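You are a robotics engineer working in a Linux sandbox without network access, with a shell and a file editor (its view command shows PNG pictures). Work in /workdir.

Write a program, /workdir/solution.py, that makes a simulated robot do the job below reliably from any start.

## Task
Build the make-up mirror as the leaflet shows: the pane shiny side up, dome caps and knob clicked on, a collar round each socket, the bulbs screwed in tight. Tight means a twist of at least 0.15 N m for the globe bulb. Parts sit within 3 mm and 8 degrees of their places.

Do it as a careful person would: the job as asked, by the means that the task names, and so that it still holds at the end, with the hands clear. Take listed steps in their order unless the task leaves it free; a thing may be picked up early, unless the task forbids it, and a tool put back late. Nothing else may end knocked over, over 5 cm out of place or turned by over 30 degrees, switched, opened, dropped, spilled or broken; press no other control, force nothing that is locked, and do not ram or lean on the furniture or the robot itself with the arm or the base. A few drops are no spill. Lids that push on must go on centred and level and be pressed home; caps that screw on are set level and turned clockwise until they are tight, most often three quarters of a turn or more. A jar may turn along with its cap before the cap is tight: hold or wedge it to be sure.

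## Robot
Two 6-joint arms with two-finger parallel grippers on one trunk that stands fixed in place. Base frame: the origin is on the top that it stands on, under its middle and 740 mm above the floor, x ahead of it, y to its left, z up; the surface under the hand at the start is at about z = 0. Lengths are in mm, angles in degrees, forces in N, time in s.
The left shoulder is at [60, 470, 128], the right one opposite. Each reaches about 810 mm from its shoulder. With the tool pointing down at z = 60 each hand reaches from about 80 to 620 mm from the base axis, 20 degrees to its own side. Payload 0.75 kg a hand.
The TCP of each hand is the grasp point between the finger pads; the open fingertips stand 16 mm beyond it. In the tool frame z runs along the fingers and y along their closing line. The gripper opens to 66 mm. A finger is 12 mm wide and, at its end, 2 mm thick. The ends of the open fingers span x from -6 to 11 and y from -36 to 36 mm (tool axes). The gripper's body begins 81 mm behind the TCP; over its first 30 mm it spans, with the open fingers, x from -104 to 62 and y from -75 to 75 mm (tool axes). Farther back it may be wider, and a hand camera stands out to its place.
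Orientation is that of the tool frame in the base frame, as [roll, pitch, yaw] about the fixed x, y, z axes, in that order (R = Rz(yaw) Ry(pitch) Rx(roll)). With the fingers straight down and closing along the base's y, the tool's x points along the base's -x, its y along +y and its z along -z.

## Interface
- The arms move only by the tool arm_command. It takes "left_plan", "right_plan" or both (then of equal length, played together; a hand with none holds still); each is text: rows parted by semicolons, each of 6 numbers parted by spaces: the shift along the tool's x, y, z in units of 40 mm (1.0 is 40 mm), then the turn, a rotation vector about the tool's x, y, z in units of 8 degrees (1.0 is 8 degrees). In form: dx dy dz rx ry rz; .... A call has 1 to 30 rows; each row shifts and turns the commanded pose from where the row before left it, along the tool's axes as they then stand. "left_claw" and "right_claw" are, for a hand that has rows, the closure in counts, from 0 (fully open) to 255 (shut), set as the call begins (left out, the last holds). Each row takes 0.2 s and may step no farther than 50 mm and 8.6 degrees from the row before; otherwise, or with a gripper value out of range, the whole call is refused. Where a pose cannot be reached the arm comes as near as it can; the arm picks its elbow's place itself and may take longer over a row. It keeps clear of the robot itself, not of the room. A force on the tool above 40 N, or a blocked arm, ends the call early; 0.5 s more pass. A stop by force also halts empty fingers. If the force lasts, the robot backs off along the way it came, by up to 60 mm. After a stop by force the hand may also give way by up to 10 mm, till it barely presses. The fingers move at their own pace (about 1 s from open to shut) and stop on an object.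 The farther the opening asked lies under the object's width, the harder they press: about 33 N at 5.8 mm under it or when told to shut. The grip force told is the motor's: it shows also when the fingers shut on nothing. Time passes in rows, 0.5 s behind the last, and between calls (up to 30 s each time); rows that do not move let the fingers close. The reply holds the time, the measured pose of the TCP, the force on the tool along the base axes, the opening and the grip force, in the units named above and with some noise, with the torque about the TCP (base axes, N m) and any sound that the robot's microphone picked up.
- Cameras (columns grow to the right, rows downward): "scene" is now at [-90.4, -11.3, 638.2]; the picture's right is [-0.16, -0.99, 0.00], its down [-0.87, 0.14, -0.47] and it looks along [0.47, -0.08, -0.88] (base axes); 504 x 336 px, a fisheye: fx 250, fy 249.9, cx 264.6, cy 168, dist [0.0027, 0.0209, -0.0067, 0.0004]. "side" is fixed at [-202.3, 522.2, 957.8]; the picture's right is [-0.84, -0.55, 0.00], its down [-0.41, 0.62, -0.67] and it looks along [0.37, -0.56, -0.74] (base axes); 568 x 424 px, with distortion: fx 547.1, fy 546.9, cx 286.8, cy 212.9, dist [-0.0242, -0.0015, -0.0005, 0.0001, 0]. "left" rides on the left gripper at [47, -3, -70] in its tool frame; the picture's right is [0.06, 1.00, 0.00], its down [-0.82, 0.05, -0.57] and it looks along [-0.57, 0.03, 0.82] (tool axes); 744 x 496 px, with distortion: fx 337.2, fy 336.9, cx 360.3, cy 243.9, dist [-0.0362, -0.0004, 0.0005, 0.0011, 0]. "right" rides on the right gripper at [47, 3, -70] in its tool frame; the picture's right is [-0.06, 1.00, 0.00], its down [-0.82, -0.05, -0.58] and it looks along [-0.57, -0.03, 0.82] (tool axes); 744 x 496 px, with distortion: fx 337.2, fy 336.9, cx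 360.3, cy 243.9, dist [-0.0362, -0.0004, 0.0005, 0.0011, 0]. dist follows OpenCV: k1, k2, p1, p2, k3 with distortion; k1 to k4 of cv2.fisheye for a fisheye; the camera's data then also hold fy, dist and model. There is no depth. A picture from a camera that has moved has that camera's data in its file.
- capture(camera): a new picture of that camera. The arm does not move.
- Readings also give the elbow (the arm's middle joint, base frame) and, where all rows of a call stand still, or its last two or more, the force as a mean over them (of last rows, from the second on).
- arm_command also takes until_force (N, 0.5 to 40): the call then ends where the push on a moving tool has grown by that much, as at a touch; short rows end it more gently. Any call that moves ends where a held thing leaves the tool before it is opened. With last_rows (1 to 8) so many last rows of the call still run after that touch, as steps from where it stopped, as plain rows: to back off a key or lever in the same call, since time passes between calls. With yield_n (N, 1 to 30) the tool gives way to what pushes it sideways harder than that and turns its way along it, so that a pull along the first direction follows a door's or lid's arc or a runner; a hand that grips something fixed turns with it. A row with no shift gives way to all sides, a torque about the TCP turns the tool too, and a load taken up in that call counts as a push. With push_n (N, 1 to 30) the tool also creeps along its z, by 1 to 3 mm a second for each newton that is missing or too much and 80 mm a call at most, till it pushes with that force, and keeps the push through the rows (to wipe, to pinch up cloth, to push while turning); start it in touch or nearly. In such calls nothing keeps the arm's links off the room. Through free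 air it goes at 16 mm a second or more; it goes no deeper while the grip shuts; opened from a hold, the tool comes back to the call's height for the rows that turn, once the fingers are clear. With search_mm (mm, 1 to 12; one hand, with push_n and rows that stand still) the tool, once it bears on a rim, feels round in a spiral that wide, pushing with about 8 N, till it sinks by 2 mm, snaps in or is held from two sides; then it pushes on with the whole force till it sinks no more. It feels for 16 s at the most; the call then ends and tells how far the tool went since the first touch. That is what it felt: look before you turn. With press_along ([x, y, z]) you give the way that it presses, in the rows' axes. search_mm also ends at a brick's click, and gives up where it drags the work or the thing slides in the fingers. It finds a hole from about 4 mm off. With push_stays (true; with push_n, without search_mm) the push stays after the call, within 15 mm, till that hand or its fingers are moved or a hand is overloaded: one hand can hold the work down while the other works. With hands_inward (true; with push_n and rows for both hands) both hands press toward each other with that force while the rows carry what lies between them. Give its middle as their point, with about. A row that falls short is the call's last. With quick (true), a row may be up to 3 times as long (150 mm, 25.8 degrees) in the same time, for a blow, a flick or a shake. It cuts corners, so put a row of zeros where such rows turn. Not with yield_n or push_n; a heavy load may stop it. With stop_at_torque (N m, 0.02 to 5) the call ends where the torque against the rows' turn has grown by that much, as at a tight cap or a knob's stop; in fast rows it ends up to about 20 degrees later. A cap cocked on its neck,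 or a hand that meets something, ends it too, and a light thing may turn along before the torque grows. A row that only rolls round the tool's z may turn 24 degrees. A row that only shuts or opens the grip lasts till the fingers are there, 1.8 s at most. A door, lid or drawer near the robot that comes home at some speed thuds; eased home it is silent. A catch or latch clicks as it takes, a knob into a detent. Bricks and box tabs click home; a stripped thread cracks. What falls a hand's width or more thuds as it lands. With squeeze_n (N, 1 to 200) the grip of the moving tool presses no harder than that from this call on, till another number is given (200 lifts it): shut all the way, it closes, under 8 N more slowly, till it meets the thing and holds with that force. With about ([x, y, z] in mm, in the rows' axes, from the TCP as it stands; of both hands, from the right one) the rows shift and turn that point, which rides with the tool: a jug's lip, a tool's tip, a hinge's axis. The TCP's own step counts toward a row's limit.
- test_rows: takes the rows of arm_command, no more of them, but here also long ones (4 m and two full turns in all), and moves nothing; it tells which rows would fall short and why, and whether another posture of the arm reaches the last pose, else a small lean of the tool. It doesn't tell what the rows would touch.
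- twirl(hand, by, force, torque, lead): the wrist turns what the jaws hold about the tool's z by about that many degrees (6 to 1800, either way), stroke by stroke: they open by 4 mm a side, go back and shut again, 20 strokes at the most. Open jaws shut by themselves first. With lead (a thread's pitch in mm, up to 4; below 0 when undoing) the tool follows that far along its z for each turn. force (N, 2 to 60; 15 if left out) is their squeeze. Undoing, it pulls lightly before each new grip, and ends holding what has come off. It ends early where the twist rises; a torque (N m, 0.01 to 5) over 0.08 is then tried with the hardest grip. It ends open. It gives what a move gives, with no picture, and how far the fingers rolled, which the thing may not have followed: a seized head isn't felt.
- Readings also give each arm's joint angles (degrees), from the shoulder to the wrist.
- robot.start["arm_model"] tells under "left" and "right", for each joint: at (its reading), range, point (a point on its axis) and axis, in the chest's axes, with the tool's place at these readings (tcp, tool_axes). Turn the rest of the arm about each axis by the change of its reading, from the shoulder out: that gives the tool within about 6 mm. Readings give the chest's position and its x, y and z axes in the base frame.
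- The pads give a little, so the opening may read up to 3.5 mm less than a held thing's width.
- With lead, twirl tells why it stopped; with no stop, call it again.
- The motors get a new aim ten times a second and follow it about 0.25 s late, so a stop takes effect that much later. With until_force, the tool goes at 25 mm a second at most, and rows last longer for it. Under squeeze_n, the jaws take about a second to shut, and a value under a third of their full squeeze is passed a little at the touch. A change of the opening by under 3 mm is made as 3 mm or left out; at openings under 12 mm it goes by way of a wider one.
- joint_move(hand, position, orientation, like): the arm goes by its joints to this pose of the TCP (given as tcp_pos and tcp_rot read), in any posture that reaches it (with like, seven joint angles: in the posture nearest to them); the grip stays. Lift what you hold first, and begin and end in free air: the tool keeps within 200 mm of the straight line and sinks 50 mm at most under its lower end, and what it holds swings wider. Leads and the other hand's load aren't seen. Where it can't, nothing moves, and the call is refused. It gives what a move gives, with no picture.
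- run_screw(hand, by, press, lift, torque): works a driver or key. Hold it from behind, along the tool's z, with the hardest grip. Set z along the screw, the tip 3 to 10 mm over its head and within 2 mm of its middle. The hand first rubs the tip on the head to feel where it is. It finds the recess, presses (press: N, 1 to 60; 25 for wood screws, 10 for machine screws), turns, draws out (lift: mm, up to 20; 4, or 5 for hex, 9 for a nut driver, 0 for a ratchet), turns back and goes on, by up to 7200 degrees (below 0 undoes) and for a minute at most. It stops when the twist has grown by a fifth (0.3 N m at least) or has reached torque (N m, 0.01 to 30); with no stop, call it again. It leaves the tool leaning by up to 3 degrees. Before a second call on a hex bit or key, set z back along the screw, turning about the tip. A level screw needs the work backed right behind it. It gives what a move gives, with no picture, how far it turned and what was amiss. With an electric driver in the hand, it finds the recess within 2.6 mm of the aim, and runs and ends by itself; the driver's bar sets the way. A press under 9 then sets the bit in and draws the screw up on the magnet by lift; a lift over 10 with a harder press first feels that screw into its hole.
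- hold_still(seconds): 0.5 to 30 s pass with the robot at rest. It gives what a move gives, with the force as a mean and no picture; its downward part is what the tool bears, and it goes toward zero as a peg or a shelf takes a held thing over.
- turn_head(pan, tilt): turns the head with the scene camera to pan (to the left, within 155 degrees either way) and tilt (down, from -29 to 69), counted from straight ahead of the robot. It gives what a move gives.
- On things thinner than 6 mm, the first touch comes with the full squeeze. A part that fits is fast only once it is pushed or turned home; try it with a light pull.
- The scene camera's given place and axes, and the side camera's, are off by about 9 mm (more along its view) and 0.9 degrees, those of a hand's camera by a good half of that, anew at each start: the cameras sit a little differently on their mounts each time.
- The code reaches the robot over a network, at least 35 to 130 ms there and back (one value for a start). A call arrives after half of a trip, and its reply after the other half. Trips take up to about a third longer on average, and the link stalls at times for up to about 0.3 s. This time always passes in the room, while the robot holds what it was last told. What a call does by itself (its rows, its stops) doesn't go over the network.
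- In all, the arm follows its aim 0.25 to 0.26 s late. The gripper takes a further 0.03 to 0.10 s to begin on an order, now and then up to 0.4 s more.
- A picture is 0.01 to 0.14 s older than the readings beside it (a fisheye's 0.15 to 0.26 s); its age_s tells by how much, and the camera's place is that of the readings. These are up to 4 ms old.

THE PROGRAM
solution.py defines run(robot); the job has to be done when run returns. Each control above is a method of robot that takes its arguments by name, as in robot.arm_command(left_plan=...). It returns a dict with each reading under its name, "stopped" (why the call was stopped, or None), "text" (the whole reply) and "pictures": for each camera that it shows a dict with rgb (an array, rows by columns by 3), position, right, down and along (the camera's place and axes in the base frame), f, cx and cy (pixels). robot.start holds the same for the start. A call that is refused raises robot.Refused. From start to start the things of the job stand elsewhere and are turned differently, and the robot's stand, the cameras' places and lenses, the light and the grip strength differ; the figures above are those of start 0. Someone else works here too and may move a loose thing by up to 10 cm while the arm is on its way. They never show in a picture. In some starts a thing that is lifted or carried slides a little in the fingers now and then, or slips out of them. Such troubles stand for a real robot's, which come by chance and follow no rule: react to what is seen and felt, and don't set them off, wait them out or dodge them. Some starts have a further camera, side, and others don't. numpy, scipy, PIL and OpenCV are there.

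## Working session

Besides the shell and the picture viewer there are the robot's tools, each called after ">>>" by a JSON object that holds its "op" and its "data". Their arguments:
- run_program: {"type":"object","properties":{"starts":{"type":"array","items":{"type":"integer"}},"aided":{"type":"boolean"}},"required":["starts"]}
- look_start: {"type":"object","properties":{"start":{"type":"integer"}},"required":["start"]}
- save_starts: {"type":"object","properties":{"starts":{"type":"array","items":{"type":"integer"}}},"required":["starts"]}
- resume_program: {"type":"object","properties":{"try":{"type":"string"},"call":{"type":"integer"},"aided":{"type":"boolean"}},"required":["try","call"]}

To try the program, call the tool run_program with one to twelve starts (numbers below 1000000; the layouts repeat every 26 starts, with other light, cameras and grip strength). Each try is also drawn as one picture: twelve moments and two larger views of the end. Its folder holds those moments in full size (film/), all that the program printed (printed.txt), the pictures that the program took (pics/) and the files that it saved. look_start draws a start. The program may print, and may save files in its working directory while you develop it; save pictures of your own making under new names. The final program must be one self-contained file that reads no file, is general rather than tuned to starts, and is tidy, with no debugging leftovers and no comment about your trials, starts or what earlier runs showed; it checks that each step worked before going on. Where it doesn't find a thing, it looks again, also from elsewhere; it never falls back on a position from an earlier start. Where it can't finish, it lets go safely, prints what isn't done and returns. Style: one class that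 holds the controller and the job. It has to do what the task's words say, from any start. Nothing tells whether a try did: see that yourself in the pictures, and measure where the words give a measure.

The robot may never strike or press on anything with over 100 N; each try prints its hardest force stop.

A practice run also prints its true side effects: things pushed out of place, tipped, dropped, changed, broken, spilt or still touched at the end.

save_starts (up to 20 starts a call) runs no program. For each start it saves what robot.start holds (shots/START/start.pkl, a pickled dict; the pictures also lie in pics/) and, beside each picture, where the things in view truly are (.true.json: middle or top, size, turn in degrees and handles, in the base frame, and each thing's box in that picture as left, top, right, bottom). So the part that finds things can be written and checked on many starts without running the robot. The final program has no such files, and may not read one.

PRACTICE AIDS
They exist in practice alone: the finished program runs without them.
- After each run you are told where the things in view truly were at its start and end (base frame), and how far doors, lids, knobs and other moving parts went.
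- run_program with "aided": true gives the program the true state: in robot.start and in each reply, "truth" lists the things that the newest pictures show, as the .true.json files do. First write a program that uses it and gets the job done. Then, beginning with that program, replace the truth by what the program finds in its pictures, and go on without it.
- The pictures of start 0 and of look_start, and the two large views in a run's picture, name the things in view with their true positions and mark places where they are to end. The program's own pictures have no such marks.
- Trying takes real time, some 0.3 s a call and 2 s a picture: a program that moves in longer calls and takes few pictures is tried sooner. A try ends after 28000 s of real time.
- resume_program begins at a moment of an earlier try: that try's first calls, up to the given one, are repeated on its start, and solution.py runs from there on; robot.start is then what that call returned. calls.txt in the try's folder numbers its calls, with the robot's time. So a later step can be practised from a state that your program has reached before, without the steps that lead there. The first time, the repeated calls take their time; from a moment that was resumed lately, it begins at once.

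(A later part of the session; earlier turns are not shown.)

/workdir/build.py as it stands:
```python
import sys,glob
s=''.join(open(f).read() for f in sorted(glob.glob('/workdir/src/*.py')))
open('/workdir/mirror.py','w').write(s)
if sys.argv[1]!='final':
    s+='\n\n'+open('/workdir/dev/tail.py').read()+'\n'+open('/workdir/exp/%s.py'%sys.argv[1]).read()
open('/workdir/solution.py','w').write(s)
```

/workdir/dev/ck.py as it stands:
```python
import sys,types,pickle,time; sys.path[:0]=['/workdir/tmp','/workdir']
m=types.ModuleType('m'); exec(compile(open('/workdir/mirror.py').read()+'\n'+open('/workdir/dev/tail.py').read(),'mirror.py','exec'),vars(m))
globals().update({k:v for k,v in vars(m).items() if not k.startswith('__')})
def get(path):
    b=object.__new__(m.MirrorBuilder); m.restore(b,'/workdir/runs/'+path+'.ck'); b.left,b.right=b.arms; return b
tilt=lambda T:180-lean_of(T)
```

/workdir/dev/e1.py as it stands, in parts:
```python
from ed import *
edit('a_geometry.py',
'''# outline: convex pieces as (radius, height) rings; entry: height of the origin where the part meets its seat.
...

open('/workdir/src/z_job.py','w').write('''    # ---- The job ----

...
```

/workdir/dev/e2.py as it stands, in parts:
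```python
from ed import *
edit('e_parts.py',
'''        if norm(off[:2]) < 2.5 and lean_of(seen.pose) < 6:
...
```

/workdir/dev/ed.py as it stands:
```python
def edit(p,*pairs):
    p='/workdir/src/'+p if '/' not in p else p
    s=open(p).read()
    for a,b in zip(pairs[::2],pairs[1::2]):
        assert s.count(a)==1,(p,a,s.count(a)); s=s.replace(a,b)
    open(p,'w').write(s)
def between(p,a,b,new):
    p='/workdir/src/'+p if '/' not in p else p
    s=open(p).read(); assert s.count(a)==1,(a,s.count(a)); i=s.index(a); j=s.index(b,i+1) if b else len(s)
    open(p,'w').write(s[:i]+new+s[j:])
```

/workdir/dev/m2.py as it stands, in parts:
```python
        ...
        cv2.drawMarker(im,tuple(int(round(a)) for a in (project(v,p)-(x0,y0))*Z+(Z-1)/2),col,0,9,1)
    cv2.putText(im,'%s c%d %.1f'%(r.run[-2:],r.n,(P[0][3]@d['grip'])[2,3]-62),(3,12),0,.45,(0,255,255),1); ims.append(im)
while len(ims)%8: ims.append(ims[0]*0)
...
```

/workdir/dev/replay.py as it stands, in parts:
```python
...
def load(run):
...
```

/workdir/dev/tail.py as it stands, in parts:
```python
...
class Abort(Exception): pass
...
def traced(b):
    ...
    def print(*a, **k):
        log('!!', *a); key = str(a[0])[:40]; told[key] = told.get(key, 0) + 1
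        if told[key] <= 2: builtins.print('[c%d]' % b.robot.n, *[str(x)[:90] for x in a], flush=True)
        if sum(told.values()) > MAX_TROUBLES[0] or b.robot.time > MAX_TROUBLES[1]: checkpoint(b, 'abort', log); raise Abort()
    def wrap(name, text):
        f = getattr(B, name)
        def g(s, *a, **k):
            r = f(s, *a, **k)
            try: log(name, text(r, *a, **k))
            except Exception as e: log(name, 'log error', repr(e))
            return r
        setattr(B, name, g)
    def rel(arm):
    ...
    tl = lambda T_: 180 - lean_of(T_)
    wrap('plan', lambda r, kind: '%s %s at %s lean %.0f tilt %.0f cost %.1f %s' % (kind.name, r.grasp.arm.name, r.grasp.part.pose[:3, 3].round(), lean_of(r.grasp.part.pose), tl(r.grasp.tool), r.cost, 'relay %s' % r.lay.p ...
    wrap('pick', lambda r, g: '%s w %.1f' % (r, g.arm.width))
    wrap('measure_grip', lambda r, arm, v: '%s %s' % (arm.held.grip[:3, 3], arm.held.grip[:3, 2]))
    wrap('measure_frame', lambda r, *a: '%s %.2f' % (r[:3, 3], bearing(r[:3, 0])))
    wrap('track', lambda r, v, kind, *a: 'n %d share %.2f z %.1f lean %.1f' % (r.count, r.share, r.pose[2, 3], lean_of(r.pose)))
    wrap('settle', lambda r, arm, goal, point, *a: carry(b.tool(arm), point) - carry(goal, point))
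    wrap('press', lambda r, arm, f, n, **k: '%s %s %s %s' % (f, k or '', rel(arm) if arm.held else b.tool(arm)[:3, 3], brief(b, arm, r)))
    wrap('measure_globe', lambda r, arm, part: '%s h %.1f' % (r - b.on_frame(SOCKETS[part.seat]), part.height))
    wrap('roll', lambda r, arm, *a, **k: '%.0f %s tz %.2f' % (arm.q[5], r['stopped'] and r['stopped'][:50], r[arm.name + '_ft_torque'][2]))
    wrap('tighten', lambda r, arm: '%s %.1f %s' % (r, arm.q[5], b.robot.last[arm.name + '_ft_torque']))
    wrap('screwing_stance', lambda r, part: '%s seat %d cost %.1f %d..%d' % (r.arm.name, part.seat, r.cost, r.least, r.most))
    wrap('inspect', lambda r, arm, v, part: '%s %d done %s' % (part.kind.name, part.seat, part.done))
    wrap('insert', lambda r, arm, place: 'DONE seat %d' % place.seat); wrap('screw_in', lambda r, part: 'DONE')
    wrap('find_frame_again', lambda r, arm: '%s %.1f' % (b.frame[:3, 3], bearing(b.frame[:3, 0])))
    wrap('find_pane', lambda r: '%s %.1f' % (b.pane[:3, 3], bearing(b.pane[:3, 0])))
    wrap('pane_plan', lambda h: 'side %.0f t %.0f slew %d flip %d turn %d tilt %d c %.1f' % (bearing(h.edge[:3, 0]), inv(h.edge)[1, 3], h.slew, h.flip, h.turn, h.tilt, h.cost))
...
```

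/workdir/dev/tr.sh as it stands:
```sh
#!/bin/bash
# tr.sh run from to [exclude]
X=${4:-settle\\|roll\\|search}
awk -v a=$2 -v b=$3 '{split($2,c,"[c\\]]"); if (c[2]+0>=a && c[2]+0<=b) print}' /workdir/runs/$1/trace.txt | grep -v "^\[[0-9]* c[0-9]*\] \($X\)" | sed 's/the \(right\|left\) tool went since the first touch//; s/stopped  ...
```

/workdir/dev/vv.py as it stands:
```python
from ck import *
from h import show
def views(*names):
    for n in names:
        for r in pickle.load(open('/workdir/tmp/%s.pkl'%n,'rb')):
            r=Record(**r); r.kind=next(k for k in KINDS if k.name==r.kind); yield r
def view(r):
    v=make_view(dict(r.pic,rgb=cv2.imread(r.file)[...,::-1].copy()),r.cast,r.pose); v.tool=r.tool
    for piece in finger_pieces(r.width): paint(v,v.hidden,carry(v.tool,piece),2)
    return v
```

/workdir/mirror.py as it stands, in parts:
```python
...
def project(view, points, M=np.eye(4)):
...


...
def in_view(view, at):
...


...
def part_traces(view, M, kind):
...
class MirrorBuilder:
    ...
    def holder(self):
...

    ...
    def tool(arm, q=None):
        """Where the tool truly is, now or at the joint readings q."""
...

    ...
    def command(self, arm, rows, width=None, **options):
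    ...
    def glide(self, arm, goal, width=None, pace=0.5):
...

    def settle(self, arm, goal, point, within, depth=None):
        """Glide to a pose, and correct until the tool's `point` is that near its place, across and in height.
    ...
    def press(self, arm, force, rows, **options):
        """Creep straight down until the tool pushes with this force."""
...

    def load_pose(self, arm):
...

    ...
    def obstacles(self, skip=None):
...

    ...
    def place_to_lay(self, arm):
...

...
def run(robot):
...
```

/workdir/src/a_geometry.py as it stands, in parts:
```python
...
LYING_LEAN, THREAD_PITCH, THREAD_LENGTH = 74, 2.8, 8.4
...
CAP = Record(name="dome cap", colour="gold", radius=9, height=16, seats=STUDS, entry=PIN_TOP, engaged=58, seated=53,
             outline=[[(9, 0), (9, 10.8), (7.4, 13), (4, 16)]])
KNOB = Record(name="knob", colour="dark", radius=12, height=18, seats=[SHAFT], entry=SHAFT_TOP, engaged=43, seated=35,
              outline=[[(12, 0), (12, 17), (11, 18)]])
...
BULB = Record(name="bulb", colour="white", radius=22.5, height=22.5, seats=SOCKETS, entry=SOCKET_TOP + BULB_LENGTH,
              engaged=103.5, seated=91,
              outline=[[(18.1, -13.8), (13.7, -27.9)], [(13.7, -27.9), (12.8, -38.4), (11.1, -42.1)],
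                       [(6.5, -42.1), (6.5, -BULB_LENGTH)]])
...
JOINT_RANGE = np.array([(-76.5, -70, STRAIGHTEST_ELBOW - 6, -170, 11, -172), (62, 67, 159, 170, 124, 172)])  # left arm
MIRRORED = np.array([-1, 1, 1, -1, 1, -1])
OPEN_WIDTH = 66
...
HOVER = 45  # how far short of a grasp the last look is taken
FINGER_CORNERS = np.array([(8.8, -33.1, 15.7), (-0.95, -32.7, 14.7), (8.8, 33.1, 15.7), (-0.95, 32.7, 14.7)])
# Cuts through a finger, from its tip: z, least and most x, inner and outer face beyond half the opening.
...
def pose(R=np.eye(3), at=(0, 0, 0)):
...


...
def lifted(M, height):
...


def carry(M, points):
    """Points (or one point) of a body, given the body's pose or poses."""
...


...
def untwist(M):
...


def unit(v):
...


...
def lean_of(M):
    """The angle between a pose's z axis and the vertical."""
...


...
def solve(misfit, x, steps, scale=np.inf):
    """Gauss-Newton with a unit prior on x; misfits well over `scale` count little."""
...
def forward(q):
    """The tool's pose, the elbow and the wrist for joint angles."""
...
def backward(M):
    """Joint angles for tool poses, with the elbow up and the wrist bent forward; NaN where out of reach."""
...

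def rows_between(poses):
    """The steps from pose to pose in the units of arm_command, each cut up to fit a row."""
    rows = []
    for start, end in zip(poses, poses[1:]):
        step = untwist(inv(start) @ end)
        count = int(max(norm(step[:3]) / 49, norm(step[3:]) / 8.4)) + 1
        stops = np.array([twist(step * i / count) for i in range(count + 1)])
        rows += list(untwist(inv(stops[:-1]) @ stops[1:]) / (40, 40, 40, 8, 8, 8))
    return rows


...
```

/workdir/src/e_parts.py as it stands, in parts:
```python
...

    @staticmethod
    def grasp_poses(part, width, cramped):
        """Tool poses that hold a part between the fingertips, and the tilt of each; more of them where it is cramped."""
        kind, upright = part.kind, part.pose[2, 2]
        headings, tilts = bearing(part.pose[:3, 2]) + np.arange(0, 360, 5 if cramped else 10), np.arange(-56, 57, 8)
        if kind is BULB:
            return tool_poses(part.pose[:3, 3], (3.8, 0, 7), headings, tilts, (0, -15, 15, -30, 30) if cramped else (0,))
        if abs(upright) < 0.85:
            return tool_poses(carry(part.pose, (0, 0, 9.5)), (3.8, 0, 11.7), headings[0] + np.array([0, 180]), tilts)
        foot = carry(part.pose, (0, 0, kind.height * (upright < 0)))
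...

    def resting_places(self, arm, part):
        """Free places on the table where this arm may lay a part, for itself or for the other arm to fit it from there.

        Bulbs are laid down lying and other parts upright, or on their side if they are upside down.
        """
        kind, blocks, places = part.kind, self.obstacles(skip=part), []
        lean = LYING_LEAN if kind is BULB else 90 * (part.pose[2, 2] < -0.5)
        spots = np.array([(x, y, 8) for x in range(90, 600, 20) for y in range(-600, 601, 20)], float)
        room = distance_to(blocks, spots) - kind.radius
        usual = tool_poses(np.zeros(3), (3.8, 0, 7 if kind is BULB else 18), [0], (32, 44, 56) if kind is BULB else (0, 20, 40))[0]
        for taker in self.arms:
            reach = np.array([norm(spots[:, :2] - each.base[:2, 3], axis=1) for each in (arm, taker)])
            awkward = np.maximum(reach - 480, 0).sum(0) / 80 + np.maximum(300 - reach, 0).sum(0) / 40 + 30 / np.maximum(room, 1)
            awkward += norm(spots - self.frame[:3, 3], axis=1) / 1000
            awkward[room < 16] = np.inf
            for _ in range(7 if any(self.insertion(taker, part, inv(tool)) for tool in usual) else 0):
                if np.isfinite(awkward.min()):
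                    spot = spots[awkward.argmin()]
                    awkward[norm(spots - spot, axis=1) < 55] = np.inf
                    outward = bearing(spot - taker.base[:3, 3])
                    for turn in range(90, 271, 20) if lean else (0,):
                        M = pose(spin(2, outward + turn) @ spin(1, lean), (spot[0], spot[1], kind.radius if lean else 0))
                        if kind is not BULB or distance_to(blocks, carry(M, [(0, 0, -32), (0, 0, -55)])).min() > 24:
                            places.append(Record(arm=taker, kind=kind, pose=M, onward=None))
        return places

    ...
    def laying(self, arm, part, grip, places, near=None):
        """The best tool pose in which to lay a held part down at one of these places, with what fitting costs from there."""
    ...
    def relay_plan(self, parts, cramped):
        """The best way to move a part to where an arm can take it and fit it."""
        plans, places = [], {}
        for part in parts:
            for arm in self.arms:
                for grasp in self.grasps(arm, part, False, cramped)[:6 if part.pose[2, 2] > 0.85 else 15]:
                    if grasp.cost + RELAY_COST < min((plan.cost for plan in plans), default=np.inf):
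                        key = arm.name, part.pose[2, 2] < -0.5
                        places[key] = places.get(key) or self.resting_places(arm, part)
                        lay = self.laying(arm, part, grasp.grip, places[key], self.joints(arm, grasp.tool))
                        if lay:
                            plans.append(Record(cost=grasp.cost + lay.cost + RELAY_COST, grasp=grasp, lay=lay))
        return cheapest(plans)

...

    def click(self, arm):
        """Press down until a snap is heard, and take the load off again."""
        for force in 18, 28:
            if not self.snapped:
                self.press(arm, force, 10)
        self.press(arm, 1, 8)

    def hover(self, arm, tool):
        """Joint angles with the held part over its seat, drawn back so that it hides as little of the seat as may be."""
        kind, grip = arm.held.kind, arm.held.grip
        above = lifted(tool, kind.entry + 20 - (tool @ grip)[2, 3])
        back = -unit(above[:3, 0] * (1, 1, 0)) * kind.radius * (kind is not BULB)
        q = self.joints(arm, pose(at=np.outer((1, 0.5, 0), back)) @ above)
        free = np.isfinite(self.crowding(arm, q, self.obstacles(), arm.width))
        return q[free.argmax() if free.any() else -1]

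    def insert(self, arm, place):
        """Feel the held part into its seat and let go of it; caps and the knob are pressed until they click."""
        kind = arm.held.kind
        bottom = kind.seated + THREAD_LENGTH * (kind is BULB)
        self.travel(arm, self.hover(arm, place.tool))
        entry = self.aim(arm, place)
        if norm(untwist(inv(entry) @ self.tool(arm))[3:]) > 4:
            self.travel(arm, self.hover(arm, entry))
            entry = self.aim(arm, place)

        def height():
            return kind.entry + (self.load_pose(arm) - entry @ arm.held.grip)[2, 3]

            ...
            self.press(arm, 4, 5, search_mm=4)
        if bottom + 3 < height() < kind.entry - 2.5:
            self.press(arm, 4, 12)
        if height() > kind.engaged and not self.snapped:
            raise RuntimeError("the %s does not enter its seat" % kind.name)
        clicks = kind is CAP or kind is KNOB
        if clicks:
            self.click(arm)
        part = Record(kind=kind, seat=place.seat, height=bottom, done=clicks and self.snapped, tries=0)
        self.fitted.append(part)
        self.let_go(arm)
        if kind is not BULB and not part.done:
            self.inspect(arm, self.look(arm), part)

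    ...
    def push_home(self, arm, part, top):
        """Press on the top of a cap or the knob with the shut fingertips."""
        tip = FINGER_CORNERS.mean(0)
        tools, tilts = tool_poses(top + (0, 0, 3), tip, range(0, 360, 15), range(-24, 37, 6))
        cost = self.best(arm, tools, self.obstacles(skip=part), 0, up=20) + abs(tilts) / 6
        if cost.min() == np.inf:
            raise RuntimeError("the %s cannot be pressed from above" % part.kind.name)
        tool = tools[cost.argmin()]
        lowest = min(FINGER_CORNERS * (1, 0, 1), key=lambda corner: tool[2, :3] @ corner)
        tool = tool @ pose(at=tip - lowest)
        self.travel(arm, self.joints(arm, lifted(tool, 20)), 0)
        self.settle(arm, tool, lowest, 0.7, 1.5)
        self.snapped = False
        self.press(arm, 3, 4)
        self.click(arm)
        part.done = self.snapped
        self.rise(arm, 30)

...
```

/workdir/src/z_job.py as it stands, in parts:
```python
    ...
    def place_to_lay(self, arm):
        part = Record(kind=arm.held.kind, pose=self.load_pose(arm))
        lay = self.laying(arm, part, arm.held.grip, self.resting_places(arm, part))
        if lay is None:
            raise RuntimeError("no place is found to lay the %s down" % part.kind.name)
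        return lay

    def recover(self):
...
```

View /workdir/tmp/a.png

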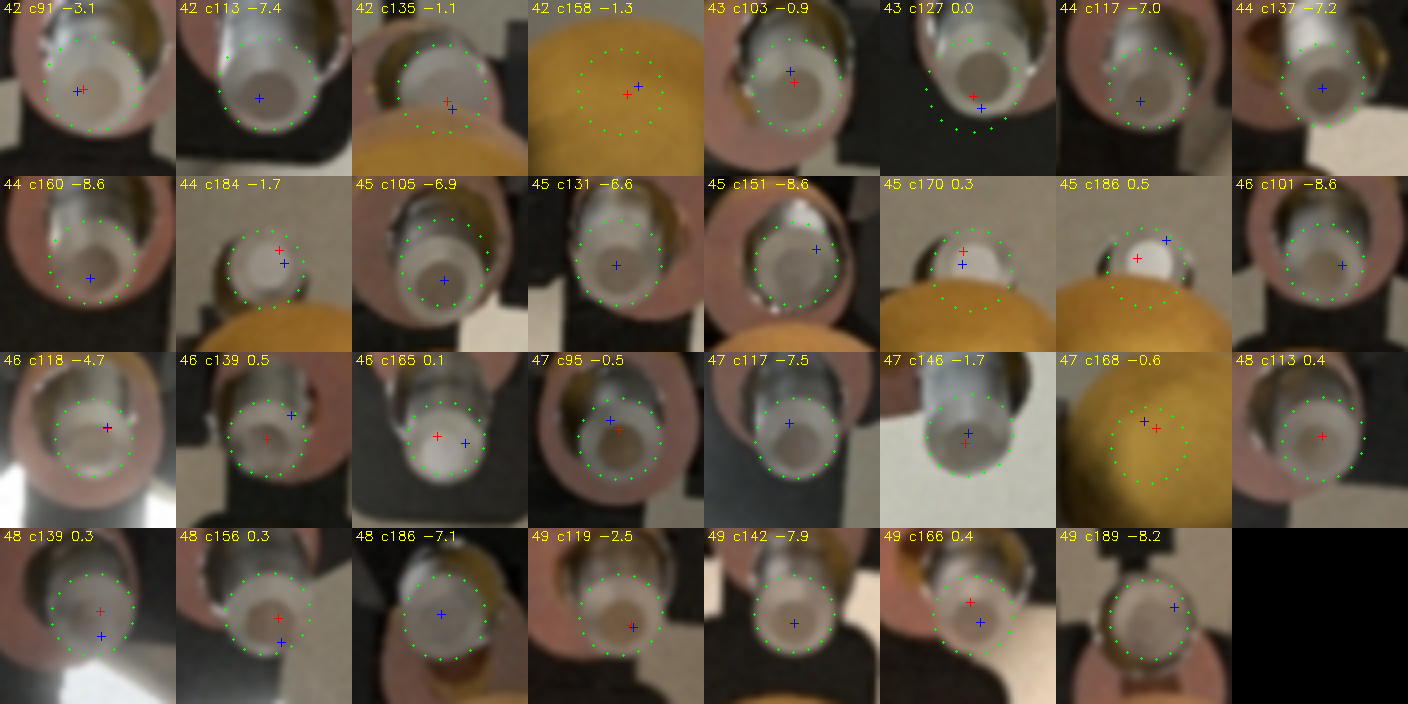

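```bash
cd /workdir/dev; export OMP_NUM_THREADS=1; cat > m3.py <<'E'
from vv import *
import ck
V=[r for r in views('v1','v2') if r.kind is CAP]
D={(d['run'],d['n']):d for n in ('b1','b2') for d in pickle.load(open('/workdir/tmp/%s.pkl'%n,'rb'))}
ims=[]
for r in V:
    v=view(r); d=D.get((r.run,r.n))
    if not d or not d['presses']: continue
    P=[p for p in d['presses'] if 3<=p[0]<=4]; z=(P[0][3]@d['grip'])[2,3]-62
    print(r.run[-2:],r.n,'%.1f'%z,'grip0',r.grip0[:3,3].round(1),'%.0f'%np.degrees(np.arctan2(r.grip0[0,2],-r.grip0[2,2])),'grip',r.grip[:3,3].round(1),'%.0f %.0f'%(np.degrees(np.arctan2(r.grip[0,2],-r.grip[2,2])),np.degrees(r.grip[1,2])),'w %.1f'%r.width)
    if (r.run[-2:],r.n) not in [('46',139),('46',165),('48',113),('48',139),('48',156),('49',166),('49',142),('44',137)]: continue
    M=v.tool@r.grip; c=project(v,carry(M,(0,0,8))); Z=3.5; S=50
    x0,y0=int(c[0])-S,int(c[1])-S
    im=np.clip(v.image[...,::-1]-6,0,255).astype(np.uint8)[y0:y0+2*S,x0:x0+2*S]
    im=cv2.resize(im,None,fx=Z,fy=Z,interpolation=cv2.INTER_CUBIC)
    t=part_traces(v,M,CAP)[0]; at=project(v,t[0],M)
    for u,f in zip(at,in_view(v,at)): cv2.circle(im,tuple(int(round(a)) for a in (u-(x0,y0))*Z+(Z-1)/2),1,(0,255,0) if f else (255,0,255),-1)
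    cv2.putText(im,'%s c%d %.1f'%(r.run[-2:],r.n,z),(3,12),0,.45,(0,255,255),1); ims.append(im)
cv2.imwrite('/workdir/tmp/a.png',np.vstack([np.hstack(ims[i:i+4]) for i in range(0,len(ims),4)]))
E
python m3.py
```

```text
42 91 -3.1 grip0 [ 4.5 -0.  20.7] -0 grip [ 3.2  0.  18.7] 1 0 w 16.6
42 113 -7.4 grip0 [ 4.8  0.  21.5] -8 grip [ 2.8  0.1 21. ] -7 -0 w 16.6
42 135 -1.1 grip0 [ 1.2  0.  20.3] 16 grip [ 1.4  0.1 19.8] 16 0 w 16.6
42 158 -1.3 grip0 [-2.1 -0.  20.5] 32 grip [-2.4  0.1 19.9] 32 -0 w 16.6
43 103 -0.9 grip0 [ 3.1  0.  20.1] -0 grip [ 3.9 -0.  19.1] -0 0 w 16.6
43 127 0.0 grip0 [ 4.9 -0.  20.6] -8 grip [ 6.1 -0.  20.3] -7 -0 w 16.6
44 117 -7.0 grip0 [ 3.4  0.  19.9] 0 grip [ 2.8  0.1 18.4] 1 0 w 16.7
44 137 -7.2 grip0 [ 3.6 -0.  19.7] 0 grip [ 4.2  0.  18.4] -0 0 w 16.7
44 160 -8.6 grip0 [ 4.1 -0.  20.1] -8 grip [ 1.7  0.2 19.1] -6 -0 w 16.7
44 184 -1.7 grip0 [ 0.1  0.  21.3] 24 grip [-0.3  0.1 19.4] 25 -0 w 16.7
45 105 -6.9 grip0 [ 4.2  0.  20.3] 0 grip [ 3.9  0.1 19.1] 1 0 w 16.6
45 131 -6.6 grip0 [ 3.5 -0.  20.7] -0 grip [ 3.5  0.  19.7] 0 0 w 16.6
45 151 -8.6 grip0 [ 2.2 -0.  20.5] 8 grip [ 2.6  0.1 19.3] 6 0 w 16.6
45 170 0.3 grip0 [-0.2 -0.  20.5] 24 grip [-0.8  0.1 19.2] 24 -0 w 16.6
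45 186 0.5 grip0 [-0.8  0.1 19.2] 24 grip [-0.7  0.1 19. ] 25 -0 w 16.6
46 101 -8.6 grip0 [ 4.3  0.  19.6] -0 grip [ 4.5  0.1 18.5] -1 -0 w 16.8
46 118 -4.7 grip0 [ 3.1  0.  19.5] 0 grip [ 4.1  0.1 20.2] 0 -0 w 16.9
46 139 0.5 grip0 [ 3.   0.  19.7] 0 grip [ 3.6  0.1 18.7] 0 -0 w 16.9
46 165 0.1 grip0 [ 5.   0.  19.8] -8 grip [ 6.7  0.1 19.2] -8 -0 w 16.9
47 95 -0.5 grip0 [ 2.9  0.  19.4] -0 grip [ 4.3  0.  17.6] -1 0 w 16.7
47 117 -7.5 grip0 [ 4.9 -0.  20.2] -8 grip [ 6.3  0.1 19.5] -8 0 w 16.8
47 146 -1.7 grip0 [ 8.5 -0.2 18.9] -16 grip [ 7.7  0.  19.9] -15 0 w 16.7
47 168 -0.6 grip0 [-1.2 -0.  19.8] 32 grip [ 0.1  0.1 19.7] 32 0 w 16.9
48 113 0.4 grip0 [ 4.3  0.  19.4] -0 grip [ 2.3  0.2 18. ] 0 0 w 16.7
48 139 0.3 grip0 [ 2.8  0.  19. ] 0 grip [ 0.9  0.2 17.8] 1 0 w 16.7
48 156 0.3 grip0 [ 4.7  0.  19.9] -8 grip [ 2.5  0.3 18.6] -8 -0 w 16.7
48 186 -7.1 grip0 [ 3.4 -0.  19.9] 8 grip [ 2.9  0.2 18.5] 7 0 w 17.1
49 119 -2.5 grip0 [ 4.1 -0.  19.8] 0 grip [ 3.2  0.  18.5] 1 0 w 16.6
49 142 -7.9 grip0 [ 3.5  0.1 21.9] -2 grip [ 4.8  0.1 18.8] -3 -0 w 16.6
49 166 0.4 grip0 [ 3.2 -0.  20. ] 0 grip [ 2.6  0.1 18.4] 1 -0 w 16.9
49 189 -8.2 grip0 [ 1.3 -0.  19.9] 16 grip [ 1.1  0.1 18.8] 14 -0 w 16.6
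```

View /workdir/tmp/a.png

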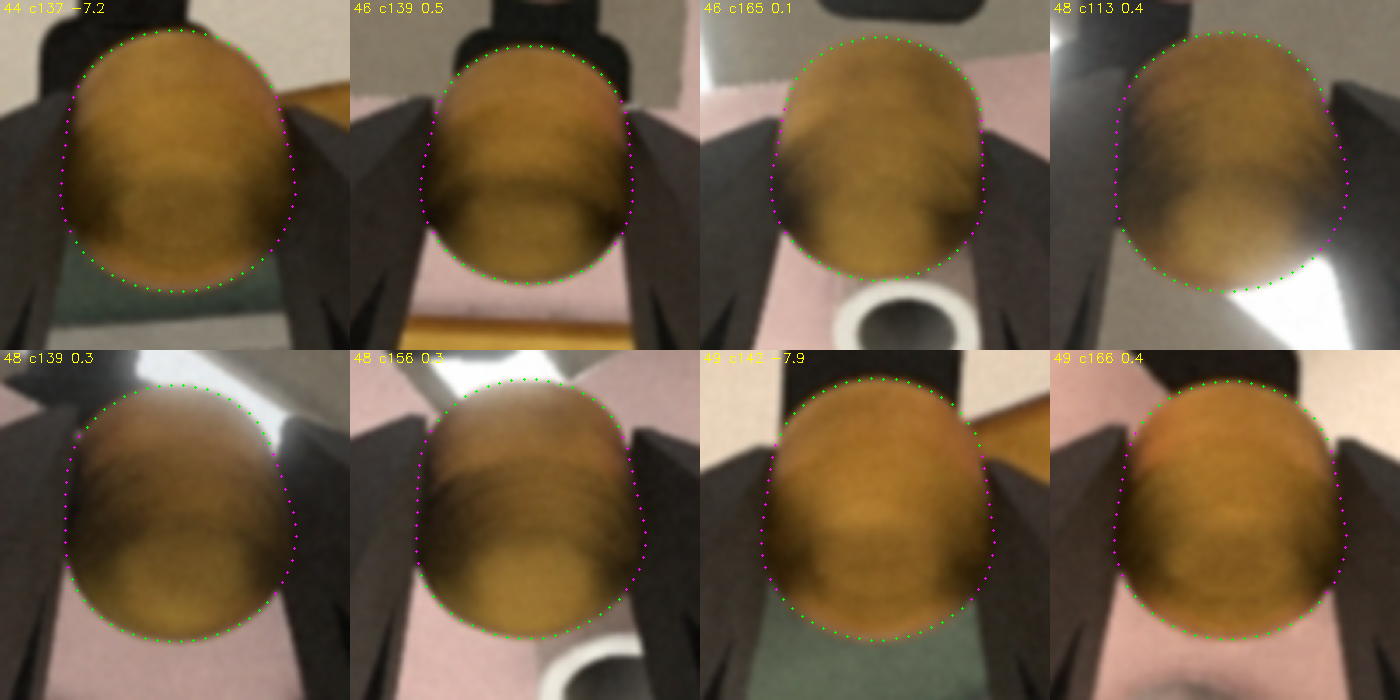

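```bash
cd /workdir/dev; W=260 ./tr.sh 019_start48 113 124; W=260 ./tr.sh 019_start43 127 140; cd ..; grep -h "search_mm" runs/019_*/trace.txt | sed 's/.*w [0-9.]* //' | sed 's/[-0-9.]\+/N/g' | sort | uniq -c | sort -rn | cut -c1-300
```

```text
[c113] track n 36 share 0.95 z 83.9 lean 0.5
[c113] measure_grip [ 2.26 0.15 17.97] [ 0.01 0. -1. ]
[c113] measure_frame [333.79 154.11 0.47] -89.29
[c117] press 3 [ 0.15 0.2 62.36] F [-0.69 0.76 7.36] w 16.7 
[c118] press 4 {'search_mm': 4} [13.67 4.13 53.86] F [-2.6 1.89 8.06] w 16.7 : [13.4, 3.6, -8.8] 5 (left hand): it sank and bears again, or is held from two sides; the commanded pose is now the measured one
[c119] press 18 [20.92 0.35 52.13] F [ 3.7 -2.54 17.04] w 16.7 
[c120] press 28 [21.59 0.05 51.94] F [ 0.67 -0.91 31.08] w 16.7 
[c121] press 1 [17.94 2.81 52.59] F [-4.53 3.54 8.61] w 16.7 
[c124] measure_frame [332.9 154.22 -0.1 ] -89.32
[c124] track n 23 share 0.47 z 54.3 lean 29.6
[c124] !! the dome cap is not home in its seat
[c127] track n 33 share 0.82 z 83.9 lean 1.0
[c127] measure_grip [ 6.12 -0.01 20.29] [-0.13 -0. -0.99]
[c127] measure_frame [344.69 21.66 0. ] -88.72
[c133] press 3 [ 0.51 -0.45 62.01] F [ 3.67 -3.79 7.5 ] w 16.6 
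[c134] press 4 {'search_mm': 4} [ 1.6 -0.68 55.43] F [ 0.23 -0.25 8.41] w 16.6 : [0.5, 0.0, -6.4] 5 (left hand): it sank and bears again, or is held from two sides; the commanded pose is now the measured one
[c135] press 18 [ 4.86 -4.46 49.49] F [ 1.36 -2.02 15.86] w 16.2 
[c136] press 28 [ 5.53 -5.43 48.93] F [-3.49 3.11 29.79] w 16.2 
[c137] press 1 [ 5.49 -5.44 49.09] F [-6.95 6.87 7.87] w 16.2 
[c140] measure_frame [344.86 21.67 0.01] -88.74
[c140] track n 59 share 0.92 z 58.7 lean 27.0
[c140] !! the dome cap is not home in its seat
     34 (left hand): it sank and bears again, or is held from two sides; the commanded pose is now the measured one
     20 (right hand): it sank and bears again, or is held from two sides; the commanded pose is now the measured one
      3 the right tool went since the first touch: [N, N, N]
      3 the left tool went since the first touch: [N, N, N]
      2 the left tool went since the first touch: [N, N, N] stops so far: N, the hardest at N N
```

```bash
cd /workdir/dev; export OMP_NUM_THREADS=1; cat > b3.py <<'E'
from ck import *
D=sum((pickle.load(open('/workdir/tmp/%s.pkl'%n,'rb')) for n in ('b1','b2')),[])
KP=np.array([43,265,227,10.4,37,10.4])
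def compliance(q,point):
    J=np.stack([(carry(forward(q+1e-2*e)[0],point)-carry(forward(q)[0],point))/np.radians(1e-2) for e in np.eye(6)],1)
    return J/KP@J.T/1000
R=[]
for d in D:
    for f,s,t0,t1,F in d['presses']:
        if f==18:
            p=d['grip'][:3,3]; q=backward(inv(d['base'])@t1); C=compliance(q,p)
            out=unit((carry(t1,p)-d['base'][:3,3])*(1,1,0)); O=np.array([out,np.cross((0,0,1),out),(0,0,1)]).T
            C=O.T@C@O; Fp=np.linalg.solve(C,[0,0,1]); Fp*=F[2]/Fp[2]
            print(d['run'][-2:],d['kind'][:4],'tilt %2.0f'%tilt(t1),'F',(np.array(F)@O).round(1),'pred',Fp.round(1),'moved',((carry(t1,p)-carry(t0,p))@O).round(1),'C z',C[2].round(2),'diag',np.diag(C).round(1))
E
python b3.py
```

```text
42 dome tilt  8 F [-4.9  0.4 18.9] pred [-7.7  0.2 18.9] moved [ 2.2 -0.3 -5.4] C z [ 0.75 -0.05  1.19] diag [1.8 8.1 1.2]
42 dome tilt 35 F [-12.7  -0.1  21.6] pred [-20.4   0.5  21.6] moved [ 4.2 -0.3 -3.6] C z [1.3  0.   2.21] diag [1.4 8.1 2.2]
42 knob tilt  8 F [-2.7  0.8 20.8] pred [-4.6  1.  20.8] moved [-0.4 -0.  -1.2] C z [ 0.44 -0.37  0.82] diag [1.9 6.9 0.8]
43 dome tilt 10 F [-0.2 -0.8 18.8] pred [-8.6  0.3 18.8] moved [ 5.  -0.3 -5.9] C z [ 0.76 -0.04  1.6 ] diag [ 1.7 10.8  1.6]
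44 dome tilt  0 F [-3.2 -0.4 20.6] pred [-6.  -0.  20.6] moved [ 1.1  0.2 -3.6] C z [0.52 0.01 1.09] diag [1.8 8.6 1.1]
44 dome tilt  1 F [-1.9 -1.  20.8] pred [-6.5 -0.  20.8] moved [ 0.2  0.4 -2.7] C z [ 0.52 -0.01  1.4 ] diag [ 1.7 10.6  1.4]
44 knob tilt 25 F [ 1.7  3.3 19.9] pred [-6.9  2.6 19.9] moved [-0.2 -0.3 -1. ] C z [ 0.8  -1.48  1.89] diag [2.  9.1 1.9]
45 dome tilt  1 F [ 4.1  1.6 19.4] pred [-5.9 -0.1 19.4] moved [ 1.1  0.2 -2.6] C z [0.5  0.01 1.41] diag [ 1.7 10.7  1.4]
45 dome tilt  0 F [-8.8 -0.4 21.4] pred [-6.3 -0.1 21.4] moved [-0.4 -0.  -2.9] C z [ 0.53 -0.02  1.05] diag [1.8 8.3 1. ]
45 knob tilt  1 F [-1.6 -0.8 20. ] pred [-6.5 -0.1 20. ] moved [-0.3  0.2 -1.2] C z [0.59 0.01 1.19] diag [1.8 9.1 1.2]
46 dome tilt  1 F [-2.8  1.  21.2] pred [-7.  -0.1 21.2] moved [ 1.   0.7 -5.4] C z [0.6  0.07 1.14] diag [1.8 8.6 1.1]
46 dome tilt  1 F [-7.6  0.5 20.7] pred [-6.6 -0.1 20.7] moved [ 0.2  1.  -4.3] C z [0.58 0.05 1.12] diag [1.8 8.6 1.1]
46 knob tilt 33 F [-19.1   0.5  23.2] pred [-17.4  -1.3  23.2] moved [ 0.   0.5 -1.1] C z [ 1.02 -0.14  1.16] diag [1.4 4.2 1.2]
47 dome tilt  9 F [-7.8  0.6 20.2] pred [-7.6  0.7 20.2] moved [ 0.4 -1.1 -4.3] C z [ 0.67 -0.41  1.38] diag [1.8 9.7 1.4]
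47 dome tilt 17 F [-4.7  0.2 20.1] pred [-11.7   0.1  20.1] moved [ 2.6 -0.1 -4.7] C z [ 0.92 -0.04  1.9 ] diag [ 1.6 11.5  1.9]
47 dome tilt 33 F [-4.  -2.1 19.7] pred [-7.6 -3.3 19.7] moved [-0.2  0.2 -2.5] C z [0.96 1.77 2.3 ] diag [2.1 8.5 2.3]
47 knob tilt  1 F [-7.8 -0.6 20.4] pred [-6.4 -0.  20.4] moved [-0.3  0.1 -1.6] C z [0.59 0.03 0.98] diag [1.9 7.6 1. ]
48 dome tilt  4 F [ 5.4  0.2 21.3] pred [-7.7  0.  21.3] moved [ 8.1  0.6 -1.7] C z [0.64 0.07 1.22] diag [1.8 8.9 1.2]
48 dome tilt  2 F [-6.4 -0.4 24. ] pred [-7. -0. 24.] moved [ 0.   0.2 -1.5] C z [0.56 0.05 0.75] diag [1.9 6.  0.8]
48 dome tilt  8 F [-4.3  0.3 20.8] pred [-7.2  1.1 20.8] moved [ 0.  -0.5 -1.8] C z [ 0.64 -0.46  1.19] diag [1.8 8.4 1.2]
48 dome tilt  7 F [-0.2 -0.2 19.6] pred [-3.6  0.4 19.6] moved [ 1.1  0.4 -3.2] C z [ 0.31 -0.15  1.09] diag [1.7 9.2 1.1]
49 dome tilt  4 F [ 1.1  0.1 19.6] pred [-7.2 -0.2 19.6] moved [ 1.2  0.4 -2.8] C z [0.61 0.08 1.43] diag [ 1.7 10.4  1.4]
49 dome tilt 16 F [ 0.7 -0.6 21.4] pred [-13.1  -0.6  21.4] moved [ 1.5  0.  -2.5] C z [0.9  0.27 2.09] diag [ 1.5 12.5  2.1]
49 knob tilt  1 F [-7.2  0.2 20.1] pred [-6.7 -0.3 20.1] moved [-0.2  0.2 -1.5] C z [0.61 0.1  1.1 ] diag [1.8 8.3 1.1]
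```

```bash
cd /workdir/dev; export OMP_NUM_THREADS=1; cat > b4.py <<'E'
from replay import *
import re
L=load(sys.argv[1])
for n in range(int(sys.argv[2]),int(sys.argv[3])):
    name,k,r=L[n]
    if name!='arm_command': print(n,name); continue
    a='left' if 'left_plan' in k else 'right'
    rows=np.array([[float(x) for x in row.split()] for row in k[a+'_plan'].split(';')])
    t=[l for l in r['text'].split('\n') if not re.match(r'(left|right)[_ ](tcp|force|ft|grip|grasp|joint|elbow|mean)|chest|head|time',l)]
    print(n,len(rows),(rows.sum(0)[:3]*40).round(1),{x:y for x,y in k.items() if 'plan' not in x and x!='press_along'},r[a+'_tcp_pos'],r[a+'_force'],r[a+'_gripper_width'],' '.join(t)[:170])
E
python b4.py 019_start47 117 131
```

```text
117 capture
118 4 [11.5 -3.1 19.9] {} [294.8, 35.3, 89.1] [-0.5, -1.7, 4.0] 16.8 
119 4 [0.9 1.4 4.3] {} [296.3, 34.5, 84.8] [0.4, -0.1, 4.5] 16.8 
120 3 [ -4.6  -1.  -11.9] {} [295.8, 34.8, 82.9] [10.5, -15.3, -1.4] 16.8 
121 3 [-2.5  2.  -5.3] {} [294.2, 34.4, 85.2] [1.5, -1.8, -7.1] 16.8 
122 3 [ 4.6  1.9 12.3] {} [295.9, 33.7, 86.3] [-8.0, 12.0, -2.4] 16.8 
123 4 [ 2.2 -5.   4.8] {} [294.1, 35.4, 83.2] [-4.6, 6.8, 1.3] 16.8 
124 4 [ -4.9   5.9 -17.4] {} [295.4, 32.6, 86.0] [0.6, -2.2, -6.0] 16.8 
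125 3 [ 4.4 -3.7  4.4] {} [296.2, 34.2, 84.8] [9.4, -14.2, -2.7] 16.8 
126 4 [-1.1 -2.3  0.2] {} [296.0, 35.0, 84.4] [9.9, -15.5, -3.6] 16.8 
127 5 [ 0.8 -0.7 15.6] {} [295.5, 35.4, 82.1] [-3.7, 6.3, 3.0] 16.8 
128 8 [0. 0. 0.] {'push_n': 3} [295.5, 35.6, 75.4] [2.6, -2.2, 11.5] 16.8 
129 10 [0. 0. 0.] {'push_n': 18} [294.8, 35.0, 71.1] [-3.3, 7.1, 20.2] 16.7 heard: snap
130 8 [0. 0. 0.] {'push_n': 1} [294.8, 35.0, 71.1] [-4.6, 9.6, 6.2] 16.7 
```

```bash
cd /workdir/dev; export OMP_NUM_THREADS=1; python - <<'E'
from ed import *
edit('a_geometry.py','''MIRRORED = np.array''','''JOINT_STIFFNESS = np.array([43, 265, 227, 10.4, 37, 10.4])  # N m for a radian
MIRRORED = np.array''',
'''def rows_between(poses):''','''def joint_give(q, point):
    """How far each soft joint gives for a newton that pushes up at a point of the tool."""
    levers = (carry(forward(q + np.eye(6))[0], point) - carry(forward(q)[0], point))[:, 2] / np.radians(1000)
    return np.degrees(levers / JOINT_STIFFNESS)


def rows_between(poses):''')
between('e_parts.py','    def click(self, arm):','    def hover(','''    def click(self, arm, point):
        """Push down harder and harder until a snap is heard, and let up again.

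        Each joint is led by just what it gives, so that the tool neither leans nor pushes sideways.
        """
        leads = forward(arm.q - np.outer(CLICK_FORCES, joint_give(arm.q + arm.offset, point)))[0]
        lowest, step = carry(self.tool(arm), point)[2] - 6, 0
        while not self.snapped and step + 1 < len(leads) and carry(self.tool(arm), point)[2] > lowest:
            if self.command(arm, rows_between(leads[step:step + 2]) + [np.zeros(6)] * 2)["stopped"]:
                return
            step += 1
        self.command(arm, rows_between(leads[step::-1]) + [np.zeros(6)])

''')
between('e_parts.py','''        def height():
            return kind.entry +''','''        part = Record(kind=kind, seat=place.seat''','''        def offset():
            return (self.load_pose(arm) - entry @ arm.held.grip)[:3, 3]

        self.glide(arm, lifted(entry, 9))
        self.snapped = False
        for aside in PECKS[:7 if clicks else 3]:
            aimed = pose(at=aside) @ entry
            self.settle(arm, lifted(aimed, 1.8), arm.held.grip[:3, 3], 0.5, 1)
            self.glide(arm, lifted(aimed, -2), pace=0.05)
            self.press(arm, 3, 8)
            if offset()[2] < -2.5:
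                break
        else:
            self.press(arm, 4, 5, search_mm=4)
        if bottom + 3 < kind.entry + offset()[2] < kind.entry - 2.5:
            self.press(arm, 4, 12)
        entered = kind.entry + offset()[2] < kind.engaged and norm(offset()[:2]) < (9 if kind is BULB else 5)
        if entered and clicks:
            self.click(arm, arm.held.grip[:3, 3])
        if not self.snapped and (not entered or clicks and norm(offset()[:2]) > 4):
            raise RuntimeError("the %s does not enter its seat" % kind.name)
''')
edit('e_parts.py','''        bottom = kind.seated + THREAD_LENGTH * (kind is BULB)
        self.travel''','''        bottom, clicks = kind.seated + THREAD_LENGTH * (kind is BULB), kind is CAP or kind is KNOB
        self.travel''',
'''        self.press(arm, 3, 4)
        self.click(arm)''','''        self.press(arm, 3, 4)
        self.click(arm, lowest)''',
'''    def resting_places(self, arm, part):
        """Free places on the table where this arm may lay a part, for itself or for the other arm to fit it from there.

        Bulbs are laid down lying and other parts upright, or on their side if they are upside down.
        """
        kind, blocks, places = part.kind, self.obstacles(skip=part), []
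        lean = LYING_LEAN if kind is BULB else 90 * (part.pose[2, 2] < -0.5)
''','''    @staticmethod
    def resting_lean(kind, grip):
        """Bulbs are laid down lying; other parts upright if the grip allows it, and else on their side."""
        return LYING_LEAN if kind is BULB else 90 * (grip[2, 2] > -0.62)

    def resting_places(self, arm, part, lean):
        """Free places on the table where this arm may lay a part, for itself or the other arm to fit it from there."""
        kind, blocks, places = part.kind, self.obstacles(skip=part), []
''',
'''(3.8, 0, 7 if kind is BULB else 18)''','''(3.8, 0, 7 if kind is BULB else 19.5)''',
'''                        key = arm.name, part.pose[2, 2] < -0.5
                        places[key] = places.get(key) or self.resting_places(arm, part)
''','''                        key = arm.name, self.resting_lean(part.kind, grasp.grip)
                        places[key] = places.get(key) or self.resting_places(arm, part, key[1])
''')
edit('z_job.py','''        part = Record(kind=arm.held.kind, pose=self.load_pose(arm))
        lay = self.laying(arm, part, arm.held.grip, self.resting_places(arm, part))
        if lay is None:
            raise RuntimeError("no place is found to lay the %s down" % part.kind.name)
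        return lay
''','''        held = arm.held
        for lean in self.resting_lean(held.kind, held.grip), 90:
            lay = self.laying(arm, held, held.grip, self.resting_places(arm, held, lean))
            if lay:
                return lay
        raise RuntimeError("no place is found to lay the %s down" % held.kind.name)
''')
edit('a_geometry.py','''FINGER_CORNERS =''','''CLICK_FORCES = (0, 5, 8, 11, 14, 17, 20)  # N on top of the light push that has seated a part
PECKS = [(0, 0, 0)] * 2 + [(0.9 * np.cos(a), 0.9 * np.sin(a), 0) for a in np.arange(5) * 0.8 * np.pi]  # tries round a seat
FINGER_CORNERS =''')
edit('/workdir/dev/tail.py',"""    wrap('measure_globe',""","""    wrap('click', lambda r, arm, p: '%s %s' % (b.snapped, rel(arm) if arm.held else b.tool(arm)[:3, 3]))
    wrap('measure_globe',""")
E
cd ..; python build.py full; grep -n "resting_places" dev/*.py | head
```

```text
dev/e1.py:74:between('e_parts.py','    def insertion(self','    def resting_places','''    def insertion(self, arm, part, grip, near=None):
dev/s4.py:6:print(len(b.resting_places(arm,part)))
```

```bash
cd /workdir/dev; export OMP_NUM_THREADS=1; python - <<'E'
from ed import *
edit('e_parts.py','''        self.glide(arm, lifted(entry, 9))
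        self.snapped = False
        for aside in PECKS[:7 if clicks else 3]:
            aimed = pose(at=aside) @ entry
''','''        self.snapped = False
        for aside in PECKS[:7 if clicks else 3]:
            aimed = pose(at=aside) @ entry
            self.glide(arm, lifted(aimed, 9))
''')
E
cd ..; python build.py full; python - <<'E'
import sys; sys.path.insert(0,'/workdir/dev')
from ck import *
b=get('019_start43/abort'); arm=b.holder(); print(arm.held.grip[:3,2])
t=time.time(); lay=b.place_to_lay(arm); print(lay.cost,lean_of(lay.place.pose),tilt(lay.tool),time.time()-t)
q=arm.home; g=joint_give(q,(3,0,19)); print(g, untwist(inv(forward(q)[0])@forward(q-g*10)[0]))
E
```

```text
[-0.91  0.   -0.42]
4.984008304883494 90.0 24.52672319556723 0.9276001453399658
[ 0.   -0.06 -0.07  0.01 -0.02  0.  ] [ 0.41 -0.32  7.24  0.09  1.61  0.02]
```

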